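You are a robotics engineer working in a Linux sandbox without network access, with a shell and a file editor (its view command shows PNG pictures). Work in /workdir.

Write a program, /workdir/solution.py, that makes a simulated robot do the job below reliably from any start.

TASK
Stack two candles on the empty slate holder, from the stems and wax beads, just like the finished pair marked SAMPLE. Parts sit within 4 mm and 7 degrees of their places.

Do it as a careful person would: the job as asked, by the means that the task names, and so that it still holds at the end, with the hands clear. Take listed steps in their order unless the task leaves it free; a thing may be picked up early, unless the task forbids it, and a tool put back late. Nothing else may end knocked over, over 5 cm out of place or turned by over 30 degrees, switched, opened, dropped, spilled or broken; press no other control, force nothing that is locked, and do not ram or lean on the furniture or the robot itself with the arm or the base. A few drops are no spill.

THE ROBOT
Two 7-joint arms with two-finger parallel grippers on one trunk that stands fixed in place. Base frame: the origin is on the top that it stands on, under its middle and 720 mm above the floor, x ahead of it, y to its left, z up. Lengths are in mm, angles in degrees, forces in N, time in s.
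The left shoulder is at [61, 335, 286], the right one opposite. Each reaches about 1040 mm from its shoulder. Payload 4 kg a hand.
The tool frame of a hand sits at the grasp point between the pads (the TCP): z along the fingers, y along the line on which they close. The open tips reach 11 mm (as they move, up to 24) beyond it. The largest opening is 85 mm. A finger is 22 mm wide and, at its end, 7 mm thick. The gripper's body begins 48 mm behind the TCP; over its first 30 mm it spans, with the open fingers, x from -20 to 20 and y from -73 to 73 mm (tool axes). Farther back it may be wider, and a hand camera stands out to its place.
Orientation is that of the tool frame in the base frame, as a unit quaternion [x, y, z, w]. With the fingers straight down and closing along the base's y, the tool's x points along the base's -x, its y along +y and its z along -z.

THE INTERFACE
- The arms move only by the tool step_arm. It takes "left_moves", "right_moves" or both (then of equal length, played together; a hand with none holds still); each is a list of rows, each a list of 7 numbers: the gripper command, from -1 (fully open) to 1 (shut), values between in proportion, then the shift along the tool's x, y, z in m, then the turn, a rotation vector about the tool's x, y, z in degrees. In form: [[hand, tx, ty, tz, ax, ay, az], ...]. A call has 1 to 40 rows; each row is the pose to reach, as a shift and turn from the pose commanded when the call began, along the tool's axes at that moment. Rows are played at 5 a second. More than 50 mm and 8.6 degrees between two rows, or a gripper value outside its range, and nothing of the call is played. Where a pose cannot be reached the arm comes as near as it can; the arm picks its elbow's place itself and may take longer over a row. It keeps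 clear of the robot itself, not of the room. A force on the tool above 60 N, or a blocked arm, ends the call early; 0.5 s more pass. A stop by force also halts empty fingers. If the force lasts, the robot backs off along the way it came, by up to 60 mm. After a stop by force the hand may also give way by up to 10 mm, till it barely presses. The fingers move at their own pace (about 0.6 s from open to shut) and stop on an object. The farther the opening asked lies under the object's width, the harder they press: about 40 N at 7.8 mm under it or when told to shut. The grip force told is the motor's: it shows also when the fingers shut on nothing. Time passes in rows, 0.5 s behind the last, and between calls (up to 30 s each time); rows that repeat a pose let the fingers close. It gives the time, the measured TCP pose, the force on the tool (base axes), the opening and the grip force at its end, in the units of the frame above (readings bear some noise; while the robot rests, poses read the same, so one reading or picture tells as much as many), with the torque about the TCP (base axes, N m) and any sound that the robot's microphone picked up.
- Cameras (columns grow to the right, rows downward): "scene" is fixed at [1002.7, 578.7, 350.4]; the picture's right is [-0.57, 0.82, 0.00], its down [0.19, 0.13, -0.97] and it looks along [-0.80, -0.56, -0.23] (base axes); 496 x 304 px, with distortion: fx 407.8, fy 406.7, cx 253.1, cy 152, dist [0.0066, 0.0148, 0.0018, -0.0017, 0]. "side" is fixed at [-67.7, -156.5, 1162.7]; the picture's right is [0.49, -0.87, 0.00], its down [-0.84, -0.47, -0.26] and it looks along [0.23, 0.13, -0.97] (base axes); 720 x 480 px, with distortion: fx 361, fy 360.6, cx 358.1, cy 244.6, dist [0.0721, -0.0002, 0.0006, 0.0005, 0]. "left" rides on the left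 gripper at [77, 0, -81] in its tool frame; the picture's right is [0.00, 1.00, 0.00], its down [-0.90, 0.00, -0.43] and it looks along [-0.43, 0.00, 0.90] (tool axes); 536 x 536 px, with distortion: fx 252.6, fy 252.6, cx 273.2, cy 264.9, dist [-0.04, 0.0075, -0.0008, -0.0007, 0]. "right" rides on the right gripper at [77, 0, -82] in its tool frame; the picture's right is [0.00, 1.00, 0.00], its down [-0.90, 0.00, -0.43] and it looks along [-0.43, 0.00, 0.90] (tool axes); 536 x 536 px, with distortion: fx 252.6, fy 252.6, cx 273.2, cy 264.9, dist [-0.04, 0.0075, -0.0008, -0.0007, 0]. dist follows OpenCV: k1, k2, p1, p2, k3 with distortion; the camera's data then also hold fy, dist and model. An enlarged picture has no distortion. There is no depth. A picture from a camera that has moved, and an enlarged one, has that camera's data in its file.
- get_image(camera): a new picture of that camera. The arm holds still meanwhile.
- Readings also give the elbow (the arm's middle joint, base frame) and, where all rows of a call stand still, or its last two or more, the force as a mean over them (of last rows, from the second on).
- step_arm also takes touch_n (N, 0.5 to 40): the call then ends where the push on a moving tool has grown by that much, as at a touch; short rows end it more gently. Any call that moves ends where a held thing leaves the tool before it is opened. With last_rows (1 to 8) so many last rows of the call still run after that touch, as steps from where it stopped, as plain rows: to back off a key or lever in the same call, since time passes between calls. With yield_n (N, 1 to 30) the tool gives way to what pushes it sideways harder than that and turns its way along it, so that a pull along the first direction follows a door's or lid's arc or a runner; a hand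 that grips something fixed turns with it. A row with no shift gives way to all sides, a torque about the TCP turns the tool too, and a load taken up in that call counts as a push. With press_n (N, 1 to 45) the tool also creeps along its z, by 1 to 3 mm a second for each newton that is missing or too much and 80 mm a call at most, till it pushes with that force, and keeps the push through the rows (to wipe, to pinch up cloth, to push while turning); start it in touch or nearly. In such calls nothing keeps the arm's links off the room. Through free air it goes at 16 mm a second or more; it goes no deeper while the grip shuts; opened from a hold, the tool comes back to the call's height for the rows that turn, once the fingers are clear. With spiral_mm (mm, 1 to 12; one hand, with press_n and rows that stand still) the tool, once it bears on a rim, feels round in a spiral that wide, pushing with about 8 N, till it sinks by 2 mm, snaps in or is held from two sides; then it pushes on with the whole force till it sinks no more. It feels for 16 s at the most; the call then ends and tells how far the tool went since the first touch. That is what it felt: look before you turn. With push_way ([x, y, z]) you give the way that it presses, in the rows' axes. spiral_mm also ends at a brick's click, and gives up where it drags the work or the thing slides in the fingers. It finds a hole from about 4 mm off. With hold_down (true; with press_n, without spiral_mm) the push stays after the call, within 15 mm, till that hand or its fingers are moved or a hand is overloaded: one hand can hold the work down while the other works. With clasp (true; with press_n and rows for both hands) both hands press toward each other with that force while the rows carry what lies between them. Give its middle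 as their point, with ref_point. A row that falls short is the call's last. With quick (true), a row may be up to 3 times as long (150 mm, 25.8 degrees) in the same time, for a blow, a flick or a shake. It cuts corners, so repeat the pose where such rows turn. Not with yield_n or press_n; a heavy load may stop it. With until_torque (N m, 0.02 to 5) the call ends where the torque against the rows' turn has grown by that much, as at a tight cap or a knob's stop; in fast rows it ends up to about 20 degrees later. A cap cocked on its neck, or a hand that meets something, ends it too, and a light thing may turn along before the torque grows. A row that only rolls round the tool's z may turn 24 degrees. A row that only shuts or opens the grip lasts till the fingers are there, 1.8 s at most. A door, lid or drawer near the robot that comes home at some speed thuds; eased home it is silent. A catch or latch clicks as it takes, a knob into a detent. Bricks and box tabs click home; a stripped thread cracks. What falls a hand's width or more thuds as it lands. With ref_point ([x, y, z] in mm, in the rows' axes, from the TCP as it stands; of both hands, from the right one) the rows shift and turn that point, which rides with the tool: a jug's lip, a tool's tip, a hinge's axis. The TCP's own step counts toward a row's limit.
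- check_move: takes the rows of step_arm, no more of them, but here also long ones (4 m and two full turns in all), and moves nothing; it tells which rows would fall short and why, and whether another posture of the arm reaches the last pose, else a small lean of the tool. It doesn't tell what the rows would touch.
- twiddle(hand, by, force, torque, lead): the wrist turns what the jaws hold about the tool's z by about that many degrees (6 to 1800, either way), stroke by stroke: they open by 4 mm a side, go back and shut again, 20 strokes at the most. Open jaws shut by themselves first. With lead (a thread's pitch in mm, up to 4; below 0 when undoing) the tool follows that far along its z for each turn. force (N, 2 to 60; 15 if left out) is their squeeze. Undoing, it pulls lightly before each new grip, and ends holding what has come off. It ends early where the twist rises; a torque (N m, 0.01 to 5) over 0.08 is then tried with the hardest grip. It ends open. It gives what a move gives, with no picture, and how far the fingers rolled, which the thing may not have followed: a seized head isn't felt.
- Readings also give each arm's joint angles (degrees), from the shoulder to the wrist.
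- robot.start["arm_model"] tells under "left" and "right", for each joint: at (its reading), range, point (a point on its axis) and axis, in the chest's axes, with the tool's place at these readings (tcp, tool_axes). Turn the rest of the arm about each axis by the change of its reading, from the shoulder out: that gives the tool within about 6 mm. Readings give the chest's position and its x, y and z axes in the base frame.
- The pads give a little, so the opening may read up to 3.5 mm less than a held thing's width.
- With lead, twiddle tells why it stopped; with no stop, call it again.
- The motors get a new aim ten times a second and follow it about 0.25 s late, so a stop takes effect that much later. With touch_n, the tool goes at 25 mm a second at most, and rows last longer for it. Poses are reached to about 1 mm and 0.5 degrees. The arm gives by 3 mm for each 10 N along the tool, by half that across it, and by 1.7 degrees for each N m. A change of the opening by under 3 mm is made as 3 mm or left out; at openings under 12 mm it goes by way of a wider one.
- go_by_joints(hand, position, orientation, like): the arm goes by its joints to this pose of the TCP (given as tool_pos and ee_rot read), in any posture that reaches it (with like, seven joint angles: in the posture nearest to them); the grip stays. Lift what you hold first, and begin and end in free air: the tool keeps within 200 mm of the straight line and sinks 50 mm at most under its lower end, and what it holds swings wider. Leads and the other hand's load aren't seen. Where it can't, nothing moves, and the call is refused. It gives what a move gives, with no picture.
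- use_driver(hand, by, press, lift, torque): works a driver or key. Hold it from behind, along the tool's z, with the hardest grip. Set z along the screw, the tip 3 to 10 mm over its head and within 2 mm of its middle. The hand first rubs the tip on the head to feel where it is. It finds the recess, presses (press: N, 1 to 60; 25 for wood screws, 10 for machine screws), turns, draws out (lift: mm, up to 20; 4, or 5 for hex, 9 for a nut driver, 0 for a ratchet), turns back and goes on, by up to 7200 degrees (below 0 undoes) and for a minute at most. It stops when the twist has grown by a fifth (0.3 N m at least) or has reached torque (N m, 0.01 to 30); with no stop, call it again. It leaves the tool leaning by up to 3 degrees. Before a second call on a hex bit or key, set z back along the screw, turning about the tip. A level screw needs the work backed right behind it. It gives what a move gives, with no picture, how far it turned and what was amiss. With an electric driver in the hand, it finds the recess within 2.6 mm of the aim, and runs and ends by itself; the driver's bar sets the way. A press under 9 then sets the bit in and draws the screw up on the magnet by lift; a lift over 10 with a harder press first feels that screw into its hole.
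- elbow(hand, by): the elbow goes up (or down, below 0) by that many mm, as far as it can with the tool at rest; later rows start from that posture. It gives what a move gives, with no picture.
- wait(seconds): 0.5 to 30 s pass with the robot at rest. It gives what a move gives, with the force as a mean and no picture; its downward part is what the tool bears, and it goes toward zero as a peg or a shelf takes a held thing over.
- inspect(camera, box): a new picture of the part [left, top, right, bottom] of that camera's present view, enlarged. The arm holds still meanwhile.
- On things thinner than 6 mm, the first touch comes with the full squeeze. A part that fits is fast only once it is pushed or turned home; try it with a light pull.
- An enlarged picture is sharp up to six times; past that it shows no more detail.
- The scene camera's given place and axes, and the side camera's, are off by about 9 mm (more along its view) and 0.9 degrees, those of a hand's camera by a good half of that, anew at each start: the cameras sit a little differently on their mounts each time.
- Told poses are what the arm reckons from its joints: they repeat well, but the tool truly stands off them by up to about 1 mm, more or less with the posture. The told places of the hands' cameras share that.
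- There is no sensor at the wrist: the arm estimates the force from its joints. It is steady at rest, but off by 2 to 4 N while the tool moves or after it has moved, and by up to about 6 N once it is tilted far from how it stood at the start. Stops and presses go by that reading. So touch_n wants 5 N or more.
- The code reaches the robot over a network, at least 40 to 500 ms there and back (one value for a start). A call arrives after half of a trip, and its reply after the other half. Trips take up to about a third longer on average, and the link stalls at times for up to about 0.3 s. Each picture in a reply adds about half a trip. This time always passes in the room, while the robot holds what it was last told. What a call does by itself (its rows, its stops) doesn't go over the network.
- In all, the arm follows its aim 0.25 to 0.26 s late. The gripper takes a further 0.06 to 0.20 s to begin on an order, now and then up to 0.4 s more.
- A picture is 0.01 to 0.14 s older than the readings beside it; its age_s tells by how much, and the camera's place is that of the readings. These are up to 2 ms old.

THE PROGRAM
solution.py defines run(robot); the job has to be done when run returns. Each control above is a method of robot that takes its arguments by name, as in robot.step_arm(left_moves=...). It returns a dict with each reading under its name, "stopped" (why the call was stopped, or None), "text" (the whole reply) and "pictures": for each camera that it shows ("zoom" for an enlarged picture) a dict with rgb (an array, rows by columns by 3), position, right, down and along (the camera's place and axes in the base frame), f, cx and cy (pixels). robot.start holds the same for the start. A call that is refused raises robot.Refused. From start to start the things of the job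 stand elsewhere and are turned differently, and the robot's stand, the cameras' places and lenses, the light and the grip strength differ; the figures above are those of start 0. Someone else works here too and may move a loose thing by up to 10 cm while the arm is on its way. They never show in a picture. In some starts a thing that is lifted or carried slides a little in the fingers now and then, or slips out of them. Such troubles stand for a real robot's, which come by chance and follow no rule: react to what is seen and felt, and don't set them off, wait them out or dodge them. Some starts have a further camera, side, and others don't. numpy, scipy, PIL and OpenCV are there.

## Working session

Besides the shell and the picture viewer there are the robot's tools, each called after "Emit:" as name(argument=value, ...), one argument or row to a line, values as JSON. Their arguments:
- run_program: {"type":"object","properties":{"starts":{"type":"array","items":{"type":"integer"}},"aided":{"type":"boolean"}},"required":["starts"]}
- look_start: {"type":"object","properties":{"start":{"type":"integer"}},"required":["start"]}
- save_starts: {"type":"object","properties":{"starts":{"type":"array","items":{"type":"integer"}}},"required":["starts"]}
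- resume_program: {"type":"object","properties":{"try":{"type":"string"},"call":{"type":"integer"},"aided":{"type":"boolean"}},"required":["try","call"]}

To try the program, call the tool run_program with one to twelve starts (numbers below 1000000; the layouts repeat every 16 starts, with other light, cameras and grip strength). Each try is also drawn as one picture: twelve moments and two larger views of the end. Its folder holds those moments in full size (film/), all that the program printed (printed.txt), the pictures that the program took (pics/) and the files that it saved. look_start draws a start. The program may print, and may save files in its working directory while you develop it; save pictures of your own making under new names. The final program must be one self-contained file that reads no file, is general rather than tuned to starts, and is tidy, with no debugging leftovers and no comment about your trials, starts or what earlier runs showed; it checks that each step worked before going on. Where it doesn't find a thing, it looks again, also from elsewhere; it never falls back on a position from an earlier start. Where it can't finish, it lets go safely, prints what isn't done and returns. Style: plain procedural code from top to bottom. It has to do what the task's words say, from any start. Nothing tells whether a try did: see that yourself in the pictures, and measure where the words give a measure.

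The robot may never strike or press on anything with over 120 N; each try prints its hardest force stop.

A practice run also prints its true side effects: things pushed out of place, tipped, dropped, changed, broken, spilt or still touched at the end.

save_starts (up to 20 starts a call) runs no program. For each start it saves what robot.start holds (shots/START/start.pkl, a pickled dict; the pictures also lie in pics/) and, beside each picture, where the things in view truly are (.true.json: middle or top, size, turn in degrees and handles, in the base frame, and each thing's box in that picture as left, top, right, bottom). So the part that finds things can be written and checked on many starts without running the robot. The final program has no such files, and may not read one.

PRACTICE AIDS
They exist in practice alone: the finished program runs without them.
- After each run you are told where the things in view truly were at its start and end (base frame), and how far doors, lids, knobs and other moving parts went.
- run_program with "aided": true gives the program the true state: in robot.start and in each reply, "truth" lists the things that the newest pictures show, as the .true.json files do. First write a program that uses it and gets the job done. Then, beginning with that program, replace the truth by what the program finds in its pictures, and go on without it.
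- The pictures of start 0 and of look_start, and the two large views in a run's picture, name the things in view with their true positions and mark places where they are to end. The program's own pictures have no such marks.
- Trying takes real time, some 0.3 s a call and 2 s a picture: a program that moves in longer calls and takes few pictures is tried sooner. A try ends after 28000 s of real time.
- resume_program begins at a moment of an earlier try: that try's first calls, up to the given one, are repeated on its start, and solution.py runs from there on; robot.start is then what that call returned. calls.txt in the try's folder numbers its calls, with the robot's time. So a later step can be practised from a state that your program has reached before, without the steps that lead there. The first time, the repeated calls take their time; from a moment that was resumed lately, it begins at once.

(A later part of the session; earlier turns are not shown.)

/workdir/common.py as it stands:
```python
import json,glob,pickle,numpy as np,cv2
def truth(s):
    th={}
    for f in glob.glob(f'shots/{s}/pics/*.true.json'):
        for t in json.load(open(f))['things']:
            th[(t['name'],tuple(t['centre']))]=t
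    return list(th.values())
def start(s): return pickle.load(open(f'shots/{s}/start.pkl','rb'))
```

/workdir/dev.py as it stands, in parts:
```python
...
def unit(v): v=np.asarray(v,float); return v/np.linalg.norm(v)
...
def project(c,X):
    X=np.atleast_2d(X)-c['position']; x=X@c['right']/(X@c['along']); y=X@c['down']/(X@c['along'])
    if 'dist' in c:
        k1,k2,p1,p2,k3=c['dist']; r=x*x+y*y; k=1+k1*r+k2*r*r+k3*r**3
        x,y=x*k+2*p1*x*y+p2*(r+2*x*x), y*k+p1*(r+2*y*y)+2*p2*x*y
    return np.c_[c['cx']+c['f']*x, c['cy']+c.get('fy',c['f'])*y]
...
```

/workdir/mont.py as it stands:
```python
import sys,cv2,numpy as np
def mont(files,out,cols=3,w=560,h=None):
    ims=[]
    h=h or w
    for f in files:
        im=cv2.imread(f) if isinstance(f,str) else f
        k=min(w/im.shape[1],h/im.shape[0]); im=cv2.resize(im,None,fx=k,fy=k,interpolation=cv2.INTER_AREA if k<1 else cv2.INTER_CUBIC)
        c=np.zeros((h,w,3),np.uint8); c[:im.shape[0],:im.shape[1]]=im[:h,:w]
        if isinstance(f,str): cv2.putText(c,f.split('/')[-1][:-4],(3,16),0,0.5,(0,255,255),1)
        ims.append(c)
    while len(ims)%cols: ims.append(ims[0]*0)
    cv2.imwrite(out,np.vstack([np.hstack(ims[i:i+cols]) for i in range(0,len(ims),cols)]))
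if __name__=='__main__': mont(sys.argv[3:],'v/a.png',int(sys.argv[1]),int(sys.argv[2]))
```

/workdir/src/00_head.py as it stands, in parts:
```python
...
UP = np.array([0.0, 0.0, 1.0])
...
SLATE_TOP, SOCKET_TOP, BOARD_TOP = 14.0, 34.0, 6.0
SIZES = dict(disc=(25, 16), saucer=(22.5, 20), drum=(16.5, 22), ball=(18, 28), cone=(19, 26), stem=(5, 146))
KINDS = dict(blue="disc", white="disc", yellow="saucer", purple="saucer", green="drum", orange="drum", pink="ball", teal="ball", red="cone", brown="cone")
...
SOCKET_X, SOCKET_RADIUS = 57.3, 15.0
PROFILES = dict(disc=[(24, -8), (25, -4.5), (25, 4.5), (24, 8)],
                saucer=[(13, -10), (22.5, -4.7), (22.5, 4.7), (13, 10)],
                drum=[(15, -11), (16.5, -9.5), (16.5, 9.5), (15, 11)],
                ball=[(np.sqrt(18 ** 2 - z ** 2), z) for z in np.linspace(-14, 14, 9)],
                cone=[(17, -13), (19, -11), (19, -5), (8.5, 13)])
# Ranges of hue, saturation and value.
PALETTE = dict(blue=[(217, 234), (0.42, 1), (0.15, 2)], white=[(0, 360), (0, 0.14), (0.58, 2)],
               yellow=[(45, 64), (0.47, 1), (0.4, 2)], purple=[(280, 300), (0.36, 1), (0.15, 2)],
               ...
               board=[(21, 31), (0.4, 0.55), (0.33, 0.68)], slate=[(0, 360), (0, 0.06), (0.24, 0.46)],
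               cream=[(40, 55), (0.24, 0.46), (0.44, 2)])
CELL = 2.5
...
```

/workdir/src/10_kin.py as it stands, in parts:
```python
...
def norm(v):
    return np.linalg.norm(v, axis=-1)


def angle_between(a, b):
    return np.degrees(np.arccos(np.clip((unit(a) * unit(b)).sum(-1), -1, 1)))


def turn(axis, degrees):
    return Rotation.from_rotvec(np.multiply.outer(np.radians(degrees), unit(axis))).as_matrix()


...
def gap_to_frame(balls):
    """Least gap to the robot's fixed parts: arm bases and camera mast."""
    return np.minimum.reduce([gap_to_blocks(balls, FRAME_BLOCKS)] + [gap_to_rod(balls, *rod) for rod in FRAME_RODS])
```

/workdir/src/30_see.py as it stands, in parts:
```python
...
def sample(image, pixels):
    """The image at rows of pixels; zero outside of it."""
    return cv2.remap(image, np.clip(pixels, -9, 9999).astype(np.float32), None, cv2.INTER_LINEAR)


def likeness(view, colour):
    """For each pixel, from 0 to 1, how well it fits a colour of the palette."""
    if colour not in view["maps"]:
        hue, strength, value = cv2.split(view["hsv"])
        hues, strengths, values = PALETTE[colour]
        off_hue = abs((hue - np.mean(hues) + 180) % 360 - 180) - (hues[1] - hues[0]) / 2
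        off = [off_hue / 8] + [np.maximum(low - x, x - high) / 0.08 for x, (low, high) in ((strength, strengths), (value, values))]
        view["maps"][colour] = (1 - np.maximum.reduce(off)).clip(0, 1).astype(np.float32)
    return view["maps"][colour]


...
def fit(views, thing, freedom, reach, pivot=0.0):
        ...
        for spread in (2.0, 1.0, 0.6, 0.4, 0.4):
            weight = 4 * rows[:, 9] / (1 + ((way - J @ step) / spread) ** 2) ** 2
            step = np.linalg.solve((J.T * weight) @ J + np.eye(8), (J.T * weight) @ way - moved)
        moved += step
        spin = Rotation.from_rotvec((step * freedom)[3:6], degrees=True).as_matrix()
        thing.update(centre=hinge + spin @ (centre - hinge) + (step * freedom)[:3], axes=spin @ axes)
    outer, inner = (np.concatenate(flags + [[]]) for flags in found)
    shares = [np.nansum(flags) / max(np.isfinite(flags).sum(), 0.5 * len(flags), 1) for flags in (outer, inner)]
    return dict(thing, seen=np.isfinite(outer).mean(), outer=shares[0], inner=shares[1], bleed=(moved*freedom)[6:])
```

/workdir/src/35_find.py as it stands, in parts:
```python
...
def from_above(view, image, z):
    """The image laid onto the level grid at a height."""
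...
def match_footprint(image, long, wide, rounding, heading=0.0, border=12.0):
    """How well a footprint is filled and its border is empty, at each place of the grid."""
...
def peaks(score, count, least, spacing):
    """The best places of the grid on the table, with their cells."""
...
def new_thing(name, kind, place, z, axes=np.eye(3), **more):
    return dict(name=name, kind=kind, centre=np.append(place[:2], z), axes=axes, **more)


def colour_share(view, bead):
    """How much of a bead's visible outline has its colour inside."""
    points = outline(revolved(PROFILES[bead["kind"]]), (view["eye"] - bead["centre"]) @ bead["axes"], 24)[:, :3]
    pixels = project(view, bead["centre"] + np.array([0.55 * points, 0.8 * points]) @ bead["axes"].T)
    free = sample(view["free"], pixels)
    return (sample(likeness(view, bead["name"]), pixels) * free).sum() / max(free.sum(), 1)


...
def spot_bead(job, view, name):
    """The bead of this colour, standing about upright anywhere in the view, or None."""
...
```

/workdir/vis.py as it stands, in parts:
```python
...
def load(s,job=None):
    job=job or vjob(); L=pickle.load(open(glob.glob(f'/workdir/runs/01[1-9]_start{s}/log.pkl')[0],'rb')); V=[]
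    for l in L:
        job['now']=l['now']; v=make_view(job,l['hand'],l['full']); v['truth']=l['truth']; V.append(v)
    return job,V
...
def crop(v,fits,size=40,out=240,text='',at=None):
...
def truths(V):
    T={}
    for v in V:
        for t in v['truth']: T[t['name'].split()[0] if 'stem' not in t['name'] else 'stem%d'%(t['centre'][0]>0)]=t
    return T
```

View /workdir/v/a.png

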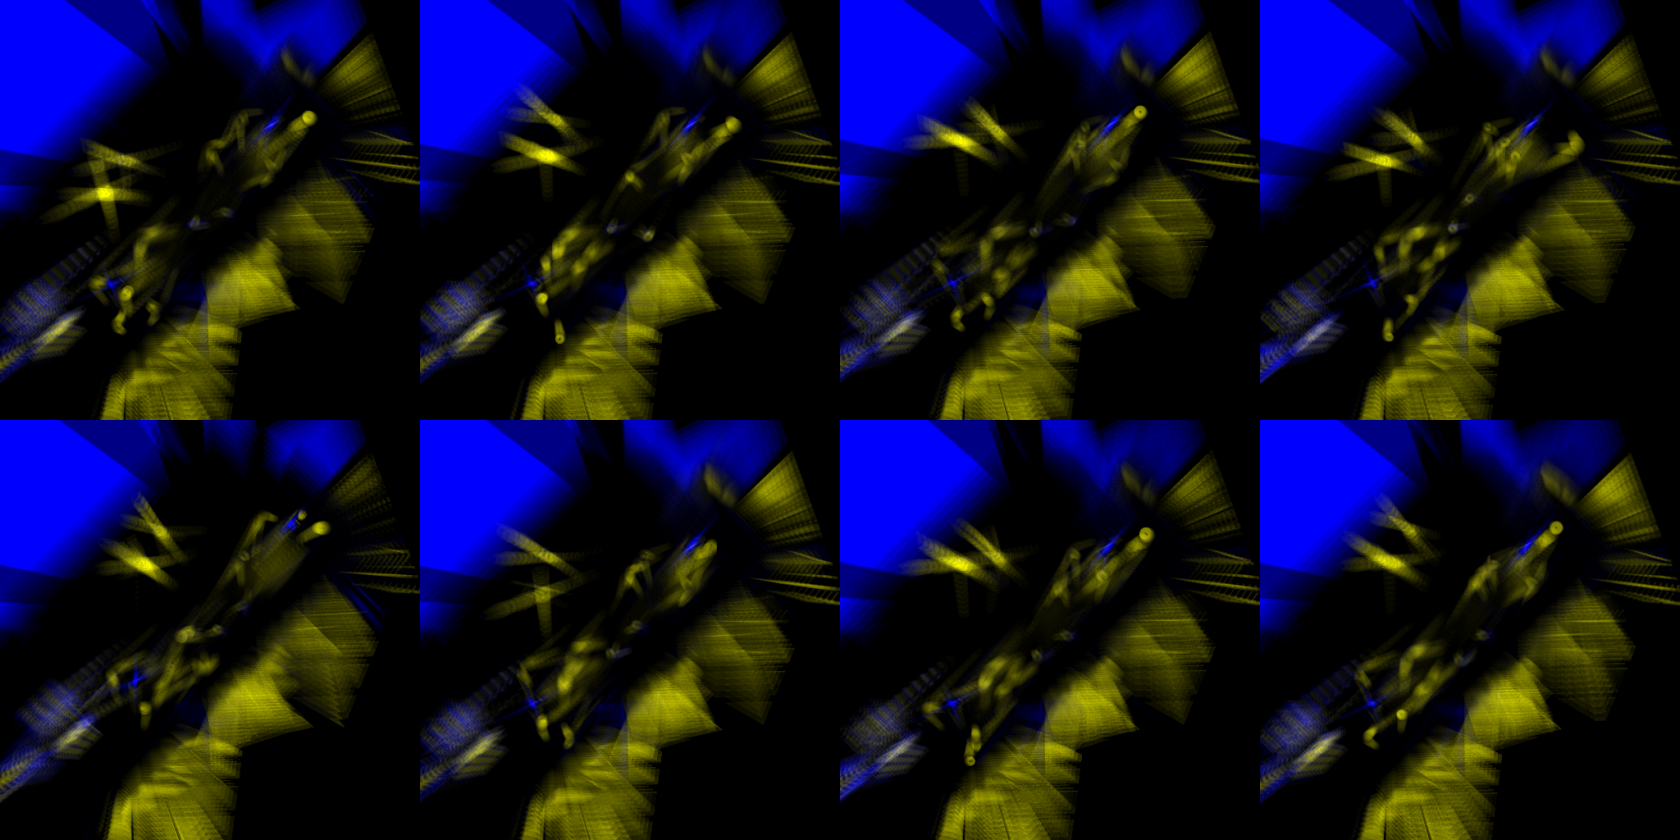

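```bash
cd /workdir && cat > t2.py <<'E'
exec(open('vis.py').read())
def spot_columns(views, colours, share, radius, count, least):
    heights, laid, seen = np.arange(42, 140, 12), 0, 1
    for view in views:
        for colour in colours:
            laid = laid + np.minimum(np.mean([from_above(view, likeness(view, colour), z) for z in heights], 0), share)
        seen = seen + from_above(view, 1.0, 90)
    score = match_footprint(laid / seen, 0, 0, radius, border=radius + 10)
    return [(place, score[cell]) for place, cell in peaks(score, count, least, 60)], laid/seen
def read_candle(views, place):
    order, z, sure = [], SOCKET_TOP, []
    while z < STEM_LENGTH - 12:
        scores = {}
        for name in sorted(set(KINDS) - set(order)):
            profile, height = np.array(PROFILES[KINDS[name]]), SIZES[KINDS[name]][1]
            levels = np.linspace(-0.4, 0.3, 6) * height
            radii, shares = np.interp(levels, profile[:, 1], profile[:, 0]), []
            for view in views:
                way = view["eye"] - np.append(place, z)
                front = turn(UP, np.array([-40.0, 0, 40])) @ unit(way * [1, 1, 0])
                pixels = project(view, np.append(place, z + height / 2) + front[:, None] * radii[:, None] + UP * levels[:, None])
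                shares.append((sample(likeness(view, name) * view["free"], pixels).mean()) * (angle_between(way, UP) > 25))
            scores[name] = np.mean(np.sort(shares)[-2:])
        best = sorted(scores, key=scores.get)[::-1]
        order.append(best[0]); sure.append((round(float(scores[best[0]]),2), round(float(scores[best[1]]),2)))
        z += SIZES[KINDS[best[0]]][1]
    return order, sure
ims=[]
for s in range(16,24):
    job,V=load(s); T=truths(V); t0=time.time()
    P,im=spot_columns(V,list(KINDS),0.22,12,4,0.02)
    print(s,'sample',[(p.tolist(),round(float(q),2)) for p,q in P],norm(P[0][0]-P[1][0]).round(),round(time.time()-t0,1))
    for p,_ in P[:3]: print('     ',*read_candle(V,p))
    ims.append((np.dstack([im,im,im])*400).clip(0,255).astype(np.uint8)[::-1])
mont(ims,'v/a.png',4,420)
E
python t2.py
```

```text
16 sample [([-190.0, -32.5], 0.25), ([-520.0, -470.0], 0.24), ([-117.5, 67.5], 0.18), ([585.0, 460.0], 0.14)] 548.0 2.1
      ['blue', 'pink', 'yellow', 'green', 'red'] [(0.44, 0.03), (0.35, 0.01), (0.3, 0.28), (0.32, 0.14), (0.52, 0.3)]
      ['white', 'orange', 'yellow', 'teal', 'red'] [(0.44, 0.03), (0.0, 0.0), (0.0, 0.0), (0.0, 0.0), (0.0, 0.0)]
      ['purple', 'brown', 'white', 'teal', 'yellow'] [(0.21, 0.07), (0.14, 0.03), (0.42, 0.01), (0.19, 0.0), (0.0, 0.0)]
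17 sample [([-127.5, 82.5], 0.26), ([-102.5, 187.5], 0.25), ([-520.0, -465.0], 0.24), ([-155.0, -357.5], 0.14)] 108.0 2.0
      ['blue', 'pink', 'yellow', 'green', 'red'] [(0.45, 0.26), (0.33, 0.03), (0.25, 0.22), (0.34, 0.02), (0.69, 0.19)]
      ['white', 'purple', 'brown', 'teal', 'yellow'] [(0.25, 0.1), (0.75, 0.11), (0.2, 0.16), (0.39, 0.0), (0.0, 0.0)]
      ['white', 'yellow', 'teal', 'red', 'purple'] [(0.32, 0.03), (0.0, 0.0), (0.0, 0.0), (0.0, 0.0), (0.0, 0.0)]
18 sample [([-520.0, -462.5], 0.23), ([-140.0, 122.5], 0.22), ([-42.5, 155.0], 0.18), ([-367.5, -660.0], 0.13)] 698.0 2.1
      ['white', 'yellow', 'teal', 'red', 'purple'] [(0.72, 0.01), (0.0, 0.0), (0.0, 0.0), (0.0, 0.0), (0.0, 0.0)]
      ['blue', 'pink', 'white', 'yellow', 'red'] [(0.49, 0.34), (0.4, 0.08), (0.27, 0.18), (0.92, 0.15), (0.45, 0.32)]
      ['purple', 'orange', 'white', 'teal', 'brown'] [(0.89, 0.09), (0.18, 0.15), (0.99, 0.27), (0.82, 0.18), (0.76, 0.0)]
19 sample [([-135.0, 65.0], 0.29), ([-520.0, -462.5], 0.24), ([-40.0, 127.5], 0.2), ([92.5, 290.0], 0.14)] 653.0 2.1
      ['white', 'blue', 'pink', 'yellow', 'red'] [(0.33, 0.29), (0.96, 0.33), (0.35, 0.09), (0.81, 0.09), (0.38, 0.37)]
      ['white', 'yellow', 'teal', 'red', 'purple'] [(0.93, 0.02), (0.0, 0.0), (0.0, 0.0), (0.0, 0.0), (0.0, 0.0)]
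      ['brown', 'purple', 'white', 'teal', 'blue'] [(0.06, 0.06), (0.62, 0.08), (0.14, 0.03), (0.25, 0.0), (0.11, 0.05)]
20 sample [([-520.0, -460.0], 0.25), ([-27.5, 215.0], 0.24), ([-72.5, 117.5], 0.18), ([582.5, 462.5], 0.14)] 836.0 2.1
      ['white', 'yellow', 'teal', 'red', 'purple'] [(0.35, 0.02), (0.0, 0.0), (0.0, 0.0), (0.0, 0.0), (0.0, 0.0)]
      ['purple', 'orange', 'white', 'teal', 'brown'] [(0.56, 0.31), (0.26, 0.12), (0.58, 0.13), (0.31, 0.0), (0.29, 0.0)]
      ['blue', 'pink', 'yellow', 'green', 'red'] [(0.67, 0.15), (0.32, 0.03), (0.59, 0.22), (0.33, 0.23), (0.52, 0.24)]
21 sample [([-520.0, -465.0], 0.25), ([-115.0, 137.5], 0.15), ([-370.0, -657.5], 0.13), ([360.0, 157.5], 0.12)] 726.0 2.0
      ['white', 'brown', 'yellow', 'teal', 'red'] [(0.39, 0.01), (0.02, 0.0), (0.0, 0.0), (0.0, 0.0), (0.0, 0.0)]
      ['white', 'purple', 'brown', 'teal', 'yellow'] [(0.28, 0.03), (0.6, 0.13), (0.2, 0.02), (0.2, 0.0), (0.0, 0.0)]
      ['white', 'yellow', 'teal', 'red', 'purple'] [(0.87, 0.0), (0.0, 0.0), (0.0, 0.0), (0.0, 0.0), (0.0, 0.0)]
22 sample [([-520.0, -467.5], 0.26), ([-137.5, 110.0], 0.22), ([-35.0, 132.5], 0.17), ([585.0, 465.0], 0.14)] 693.0 2.1
      ['white', 'yellow', 'teal', 'red', 'purple'] [(0.76, 0.02), (0.03, 0.0), (0.0, 0.0), (0.0, 0.0), (0.0, 0.0)]
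      ['white', 'blue', 'pink', 'yellow', 'green'] [(0.62, 0.34), (0.67, 0.18), (0.38, 0.1), (0.52, 0.06), (0.37, 0.12)]
      ['purple', 'brown', 'white', 'teal', 'orange'] [(0.74, 0.09), (0.19, 0.07), (0.72, 0.17), (0.66, 0.0), (0.05, 0.0)]
23 sample [([-520.0, -465.0], 0.24), ([-82.5, 230.0], 0.23), ([-147.5, 132.5], 0.14), ([-367.5, -662.5], 0.13)] 821.0 2.0
      ['white', 'yellow', 'teal', 'red', 'purple'] [(0.45, 0.0), (0.01, 0.0), (0.0, 0.0), (0.0, 0.0), (0.0, 0.0)]
      ['purple', 'white', 'teal', 'brown', 'orange'] [(0.72, 0.23), (0.25, 0.14), (0.18, 0.0), (0.37, 0.0), (0.03, 0.0)]
      ['pink', 'yellow', 'green', 'red', 'white'] [(0.52, 0.44), (0.95, 0.12), (0.36, 0.31), (0.85, 0.26), (0.27, 0.01)]
```

```bash
cd /workdir && cat > src/36_sample.py <<'E'


def spot_columns(views, colours, share, radius, count, least):
    """Places where something tall stands, with no colour counted for more than a share of its height."""
    heights, laid, seen = np.arange(42, 140, 12), 0, 1
    for view in views:
        for colour in colours:
            laid = laid + np.minimum(np.mean([from_above(view, likeness(view, colour), z) for z in heights], 0), share)
        seen = seen + from_above(view, 1.0, 90)
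    return [place for place, _ in peaks(match_footprint(laid / seen, 0, 0, radius, border=radius + 10), count, least, 60)]


def bead_shown(views, name, feet):
    """How clearly the slanted views show a bead's rim in its colour, for each of the places of its foot."""
    profile, height = np.array(PROFILES[KINDS[name]]), SIZES[KINDS[name]][1]
    levels = np.linspace(-4, 4, 3) - 5 * (KINDS[name] in ("drum", "cone"))
    radii, shares = np.interp(levels, profile[:, 1], profile[:, 0]), [np.zeros(len(feet))] * 2
    for view in views:
        way = view["eye"] - feet.mean(0)
        if angle_between(way, UP) > 27:
            sides = turn(UP, np.array([-50.0, -25, 0, 25, 50, -90, 90])) @ unit(way * [1, 1, 0])
            points = sides[:, None] * (radii + np.array([0, 0, 0, 0, 0, 5, 5])[:, None])[..., None] + UP * (levels[:, None] + height / 2)
            like = sample(likeness(view, name) * view["free"], project(view, feet[:, None] + points.reshape(-1, 3)))
            shares.append(np.maximum(like[:, :15].mean(1) - like[:, 15:].mean(1), 0))
    return np.sort(shares, 0)[-2:].mean(0)


def stack_readings(views, place):
    """For each set of beads that fills a stem: its worth, order, place and weakest bead, for a candle near a place."""
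    steps = np.arange(-15, 16, 3.0)
    feet = np.append(place, SOCKET_TOP) + np.stack(np.meshgrid(steps, steps, [0]), -1).reshape(-1, 3)
    total = sum(SIZES[kind][1] for kind in KINDS.values())
    shown, readings = {}, {}
    layer = {frozenset(): (np.zeros(len(feet)), np.ones(len(feet)), np.zeros((len(feet), 0), str))}
    while layer:
        higher = {}
        for names, (worth, weakest, order) in layer.items():
            z = stack_height(names)
            if z >= total - STACK_ROOM:
                k = worth.argmax()
                readings[names] = dict(worth=worth[k], weakest=weakest[k], order=list(map(str, order[k])), place=feet[k, :2])
            for name in set(KINDS) - names:
                if z + SIZES[KINDS[name]][1] > STACK_ROOM:
                    continue
                if (name, z) not in shown:
                    shown[name, z] = bead_shown(views, name, feet + UP * z)
                new = (worth + np.sqrt(shown[name, z]), np.minimum(weakest, shown[name, z]), np.column_stack([order, [name] * len(feet)]))
                old = higher.get(names | {name}, new)
                better = new[0] > old[0]
                higher[names | {name}] = tuple(np.where(better, a.T, b.T).T for a, b in zip(new, old))
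        layer = higher
    return readings


def stack_height(names):
    return sum(SIZES[KINDS[name]][1] for name in names)


def read_pair(views, places):
    """The two candles, among the places, that together show every bead once."""
    readings = [stack_readings(views, place) for place in places]
    pairs = [(one[names], two[frozenset(KINDS) - names]) for k, one in enumerate(readings) for two in readings[:k] for names in one]
    pairs = [pair for pair in pairs if abs(norm(pair[0]["place"] - pair[1]["place"]) - 2 * SOCKET_X) < 25]
    return max(pairs, key=lambda pair: pair[0]["worth"] + pair[1]["worth"], default=None)
E
cat >> src/00_head.py <<'E'
STACK_ROOM = 120
E
cat > t2.py <<'E'
exec(open('vis.py').read())
for s in range(16,24):
    job,V=load(s); T=truths(V); t0=time.time()
    P=spot_columns(V,[c for c in KINDS if c!='white'],0.22,12,5,0.05)
    print(s,'sample',[p.tolist() for p in P],round(time.time()-t0,1))
    for c in read_pair(V,P) or []: print('    ',c)
    print(round(time.time()-t0,1))
E
python t2.py
```

```text
16 sample [[-197.5, -32.5], [-122.5, 67.5], [-135.0, -37.5], [392.5, 162.5], [-200.0, -702.5]] 2.1
     {'worth': np.float64(3.4908190455749084), 'weakest': np.float64(0.16530653461813927), 'order': ['purple', 'orange', 'white', 'teal', 'brown'], 'place': array([-137.5,   70.5])}
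     {'worth': np.float64(4.66906085869929), 'weakest': np.float64(0.632609635591507), 'order': ['blue', 'pink', 'yellow', 'green', 'red'], 'place': array([-203.5,  -26.5])}
7.5
17 sample [[-127.5, 82.5], [-100.0, 187.5], [-152.5, -357.5], [400.0, 147.5], [175.0, -160.0]] 1.8
     {'worth': np.float64(3.6949612708576063), 'weakest': np.float64(0.26679083332419395), 'order': ['purple', 'orange', 'white', 'teal', 'brown'], 'place': array([-115. ,  199.5])}
     {'worth': np.float64(4.656847394060818), 'weakest': np.float64(0.6730740368366241), 'order': ['blue', 'pink', 'yellow', 'green', 'red'], 'place': array([-139.5,   82.5])}
6.5
18 sample [[-142.5, 125.0], [-40.0, 155.0], [360.0, 180.0], [-207.5, 142.5], [570.0, 412.5]] 1.8
     {'worth': np.float64(4.0148309093096834), 'weakest': np.float64(0.34146829694509506), 'order': ['purple', 'orange', 'white', 'teal', 'brown'], 'place': array([-43., 152.])}
     {'worth': np.float64(4.50651390424251), 'weakest': np.float64(0.6651245355606079), 'order': ['blue', 'pink', 'yellow', 'green', 'red'], 'place': array([-154.5,  128. ])}
7.1
19 sample [[-135.0, 65.0], [-42.5, 130.0], [-100.0, 172.5], [-142.5, -272.5], [-132.5, -460.0]] 1.9
     {'worth': np.float64(3.5291516868659683), 'weakest': np.float64(0.1407058984041214), 'order': ['purple', 'orange', 'white', 'teal', 'brown'], 'place': array([-57.5, 136. ])}
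     {'worth': np.float64(4.194513149888925), 'weakest': np.float64(0.5692877173423767), 'order': ['blue', 'pink', 'yellow', 'green', 'red'], 'place': array([-150.,   65.])}
7.0
20 sample [[-27.5, 215.0], [-75.0, 117.5], [15.0, -467.5], [265.0, 242.5], [-70.0, 257.5]] 1.9
     {'worth': np.float64(4.482866180236721), 'weakest': np.float64(0.5404342114925385), 'order': ['blue', 'pink', 'yellow', 'green', 'red'], 'place': array([-90. , 123.5])}
     {'worth': np.float64(4.045064494262106), 'weakest': np.float64(0.2865343242883682), 'order': ['purple', 'orange', 'white', 'teal', 'brown'], 'place': array([-39.5, 227. ])}
7.8
21 sample [[-115.0, 137.5], [-147.5, -365.0], [-147.5, 40.0], [-70.0, -217.5], [120.0, 87.5]] 1.8
     {'worth': np.float64(3.726013958680844), 'weakest': np.float64(0.31787994503974915), 'order': ['blue', 'pink', 'yellow', 'green', 'red'], 'place': array([-150.5,   31. ])}
     {'worth': np.float64(2.921840829472261), 'weakest': np.float64(0.004662957973778248), 'order': ['purple', 'orange', 'white', 'teal', 'brown'], 'place': array([-130. ,  146.5])}
6.5
22 sample [[-140.0, 112.5], [-32.5, 130.0], [377.5, 167.5], [-100.0, 180.0], [-127.5, -472.5]] 1.8
     {'worth': np.float64(3.8417915595046512), 'weakest': np.float64(0.14221087098121643), 'order': ['purple', 'orange', 'white', 'teal', 'brown'], 'place': array([-41.5, 139. ])}
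     {'worth': np.float64(4.073554227425068), 'weakest': np.float64(0.34488266706466675), 'order': ['blue', 'pink', 'yellow', 'green', 'red'], 'place': array([-155. ,  118.5])}
7.1
23 sample [[-147.5, 132.5], [-80.0, 230.0], [355.0, 187.5], [-90.0, 115.0], [-87.5, -335.0]] 1.9
     {'worth': np.float64(3.783097566925425), 'weakest': np.float64(0.11932797729969025), 'order': ['purple', 'orange', 'white', 'teal', 'brown'], 'place': array([-77., 230.])}
     {'worth': np.float64(4.303352794992914), 'weakest': np.float64(0.41283266246318817), 'order': ['blue', 'pink', 'yellow', 'green', 'red'], 'place': array([-132.5,  126.5])}
7.1
```

```bash
cd /workdir && cat > t3.py <<'E'
exec(open('vis.py').read())
ims=[]
for s in range(16,24):
    job,V=load(s); job['sample']=[]; T=truths(V)
    for i,v in enumerate(V):
        for n in KINDS:
            c=np.array(T[n]['centre'],float); px=project(v,c+np.array([[0,0,0],[25,0,0],[-25,0,0],[0,25,0],[0,-25,0]]))
            if sample(v['free'],px[None]).min()<0.99: continue
            line=np.column_stack([c+(v['eye']-c)*np.linspace(0.1,1,20)[:,None],np.zeros(20)])
            if gap_to_frame(line)<15: continue
            b=spot_bead(job,v,n)
            if b is None or norm(b['centre']-c)>16:
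                radius, height = SIZES[KINDS[n]]
                score = match_footprint(from_above(v, likeness(v, n), 0.7 * height + 3), 0, 0, radius, border=14)
                P=peaks(score,8,0.05,25); k=[j for j,(p,_) in enumerate(P) if norm(p-c[:2])<18]
                f=fit([v],new_thing(n,KINDS[n],P[k[0]][0] if k else c,height/2+3),[20,20,3,10,10,0],8)
                ims.append(crop(v,f,size=45,out=200,text='%d/%d %s %.1f o%.1f i%.1f c%.1f'%(s,i,k[:1],score[P[k[0]][1]] if k else 0,f['outer'],f['inner'],colour_share(v,f))))
print(len(ims)); mont(ims[:54],'v/a.png',9,200)
E
python t3.py
```

```text
26
```

View /workdir/v/a.png

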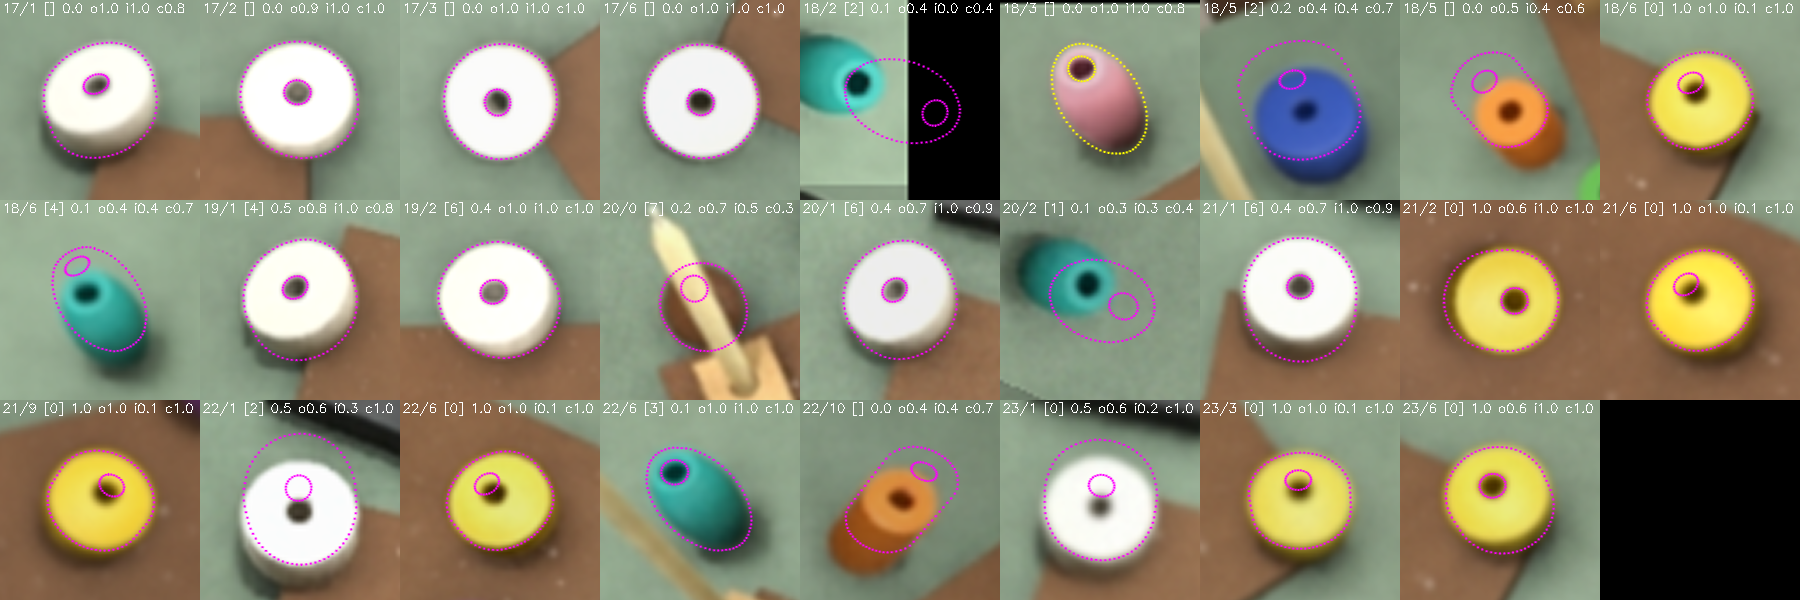

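```bash
cd /workdir && python - <<'E'
import re
p='src/30_see.py'; s=open(p).read()
s=s.replace("""        off_hue = abs((hue - np.mean(hues) + 180) % 360 - 180) - (hues[1] - hues[0]) / 2
        off = [off_hue / 8] + [""","""        off_hue = abs((hue - np.mean(hues) + 180) % 360 - 180) - (hues[1] - hues[0]) / 2
        off = [off_hue * np.clip(strength - 0.05, 0, 0.25) / 2]
        off += [""")
s=s.replace(", bleed=(moved*freedom)[6:])",")")
open(p,'w').write(s)
p='src/00_head.py'; s=open(p).read()
s=s.replace("white=[(0, 360), (0, 0.14), (0.58, 2)]","white=[(15, 70), (0, 0.16), (0.55, 2)]")
s=s.replace("""               cream=[(40, 55), (0.24, 0.46), (0.44, 2)])""","""               cream=[(40, 55), (0.24, 0.46), (0.44, 2)], table=[(85, 150), (0.1, 0.33), (0.15, 2)])""")
open(p,'w').write(s)
E
python t3.py
```

```text
16
```

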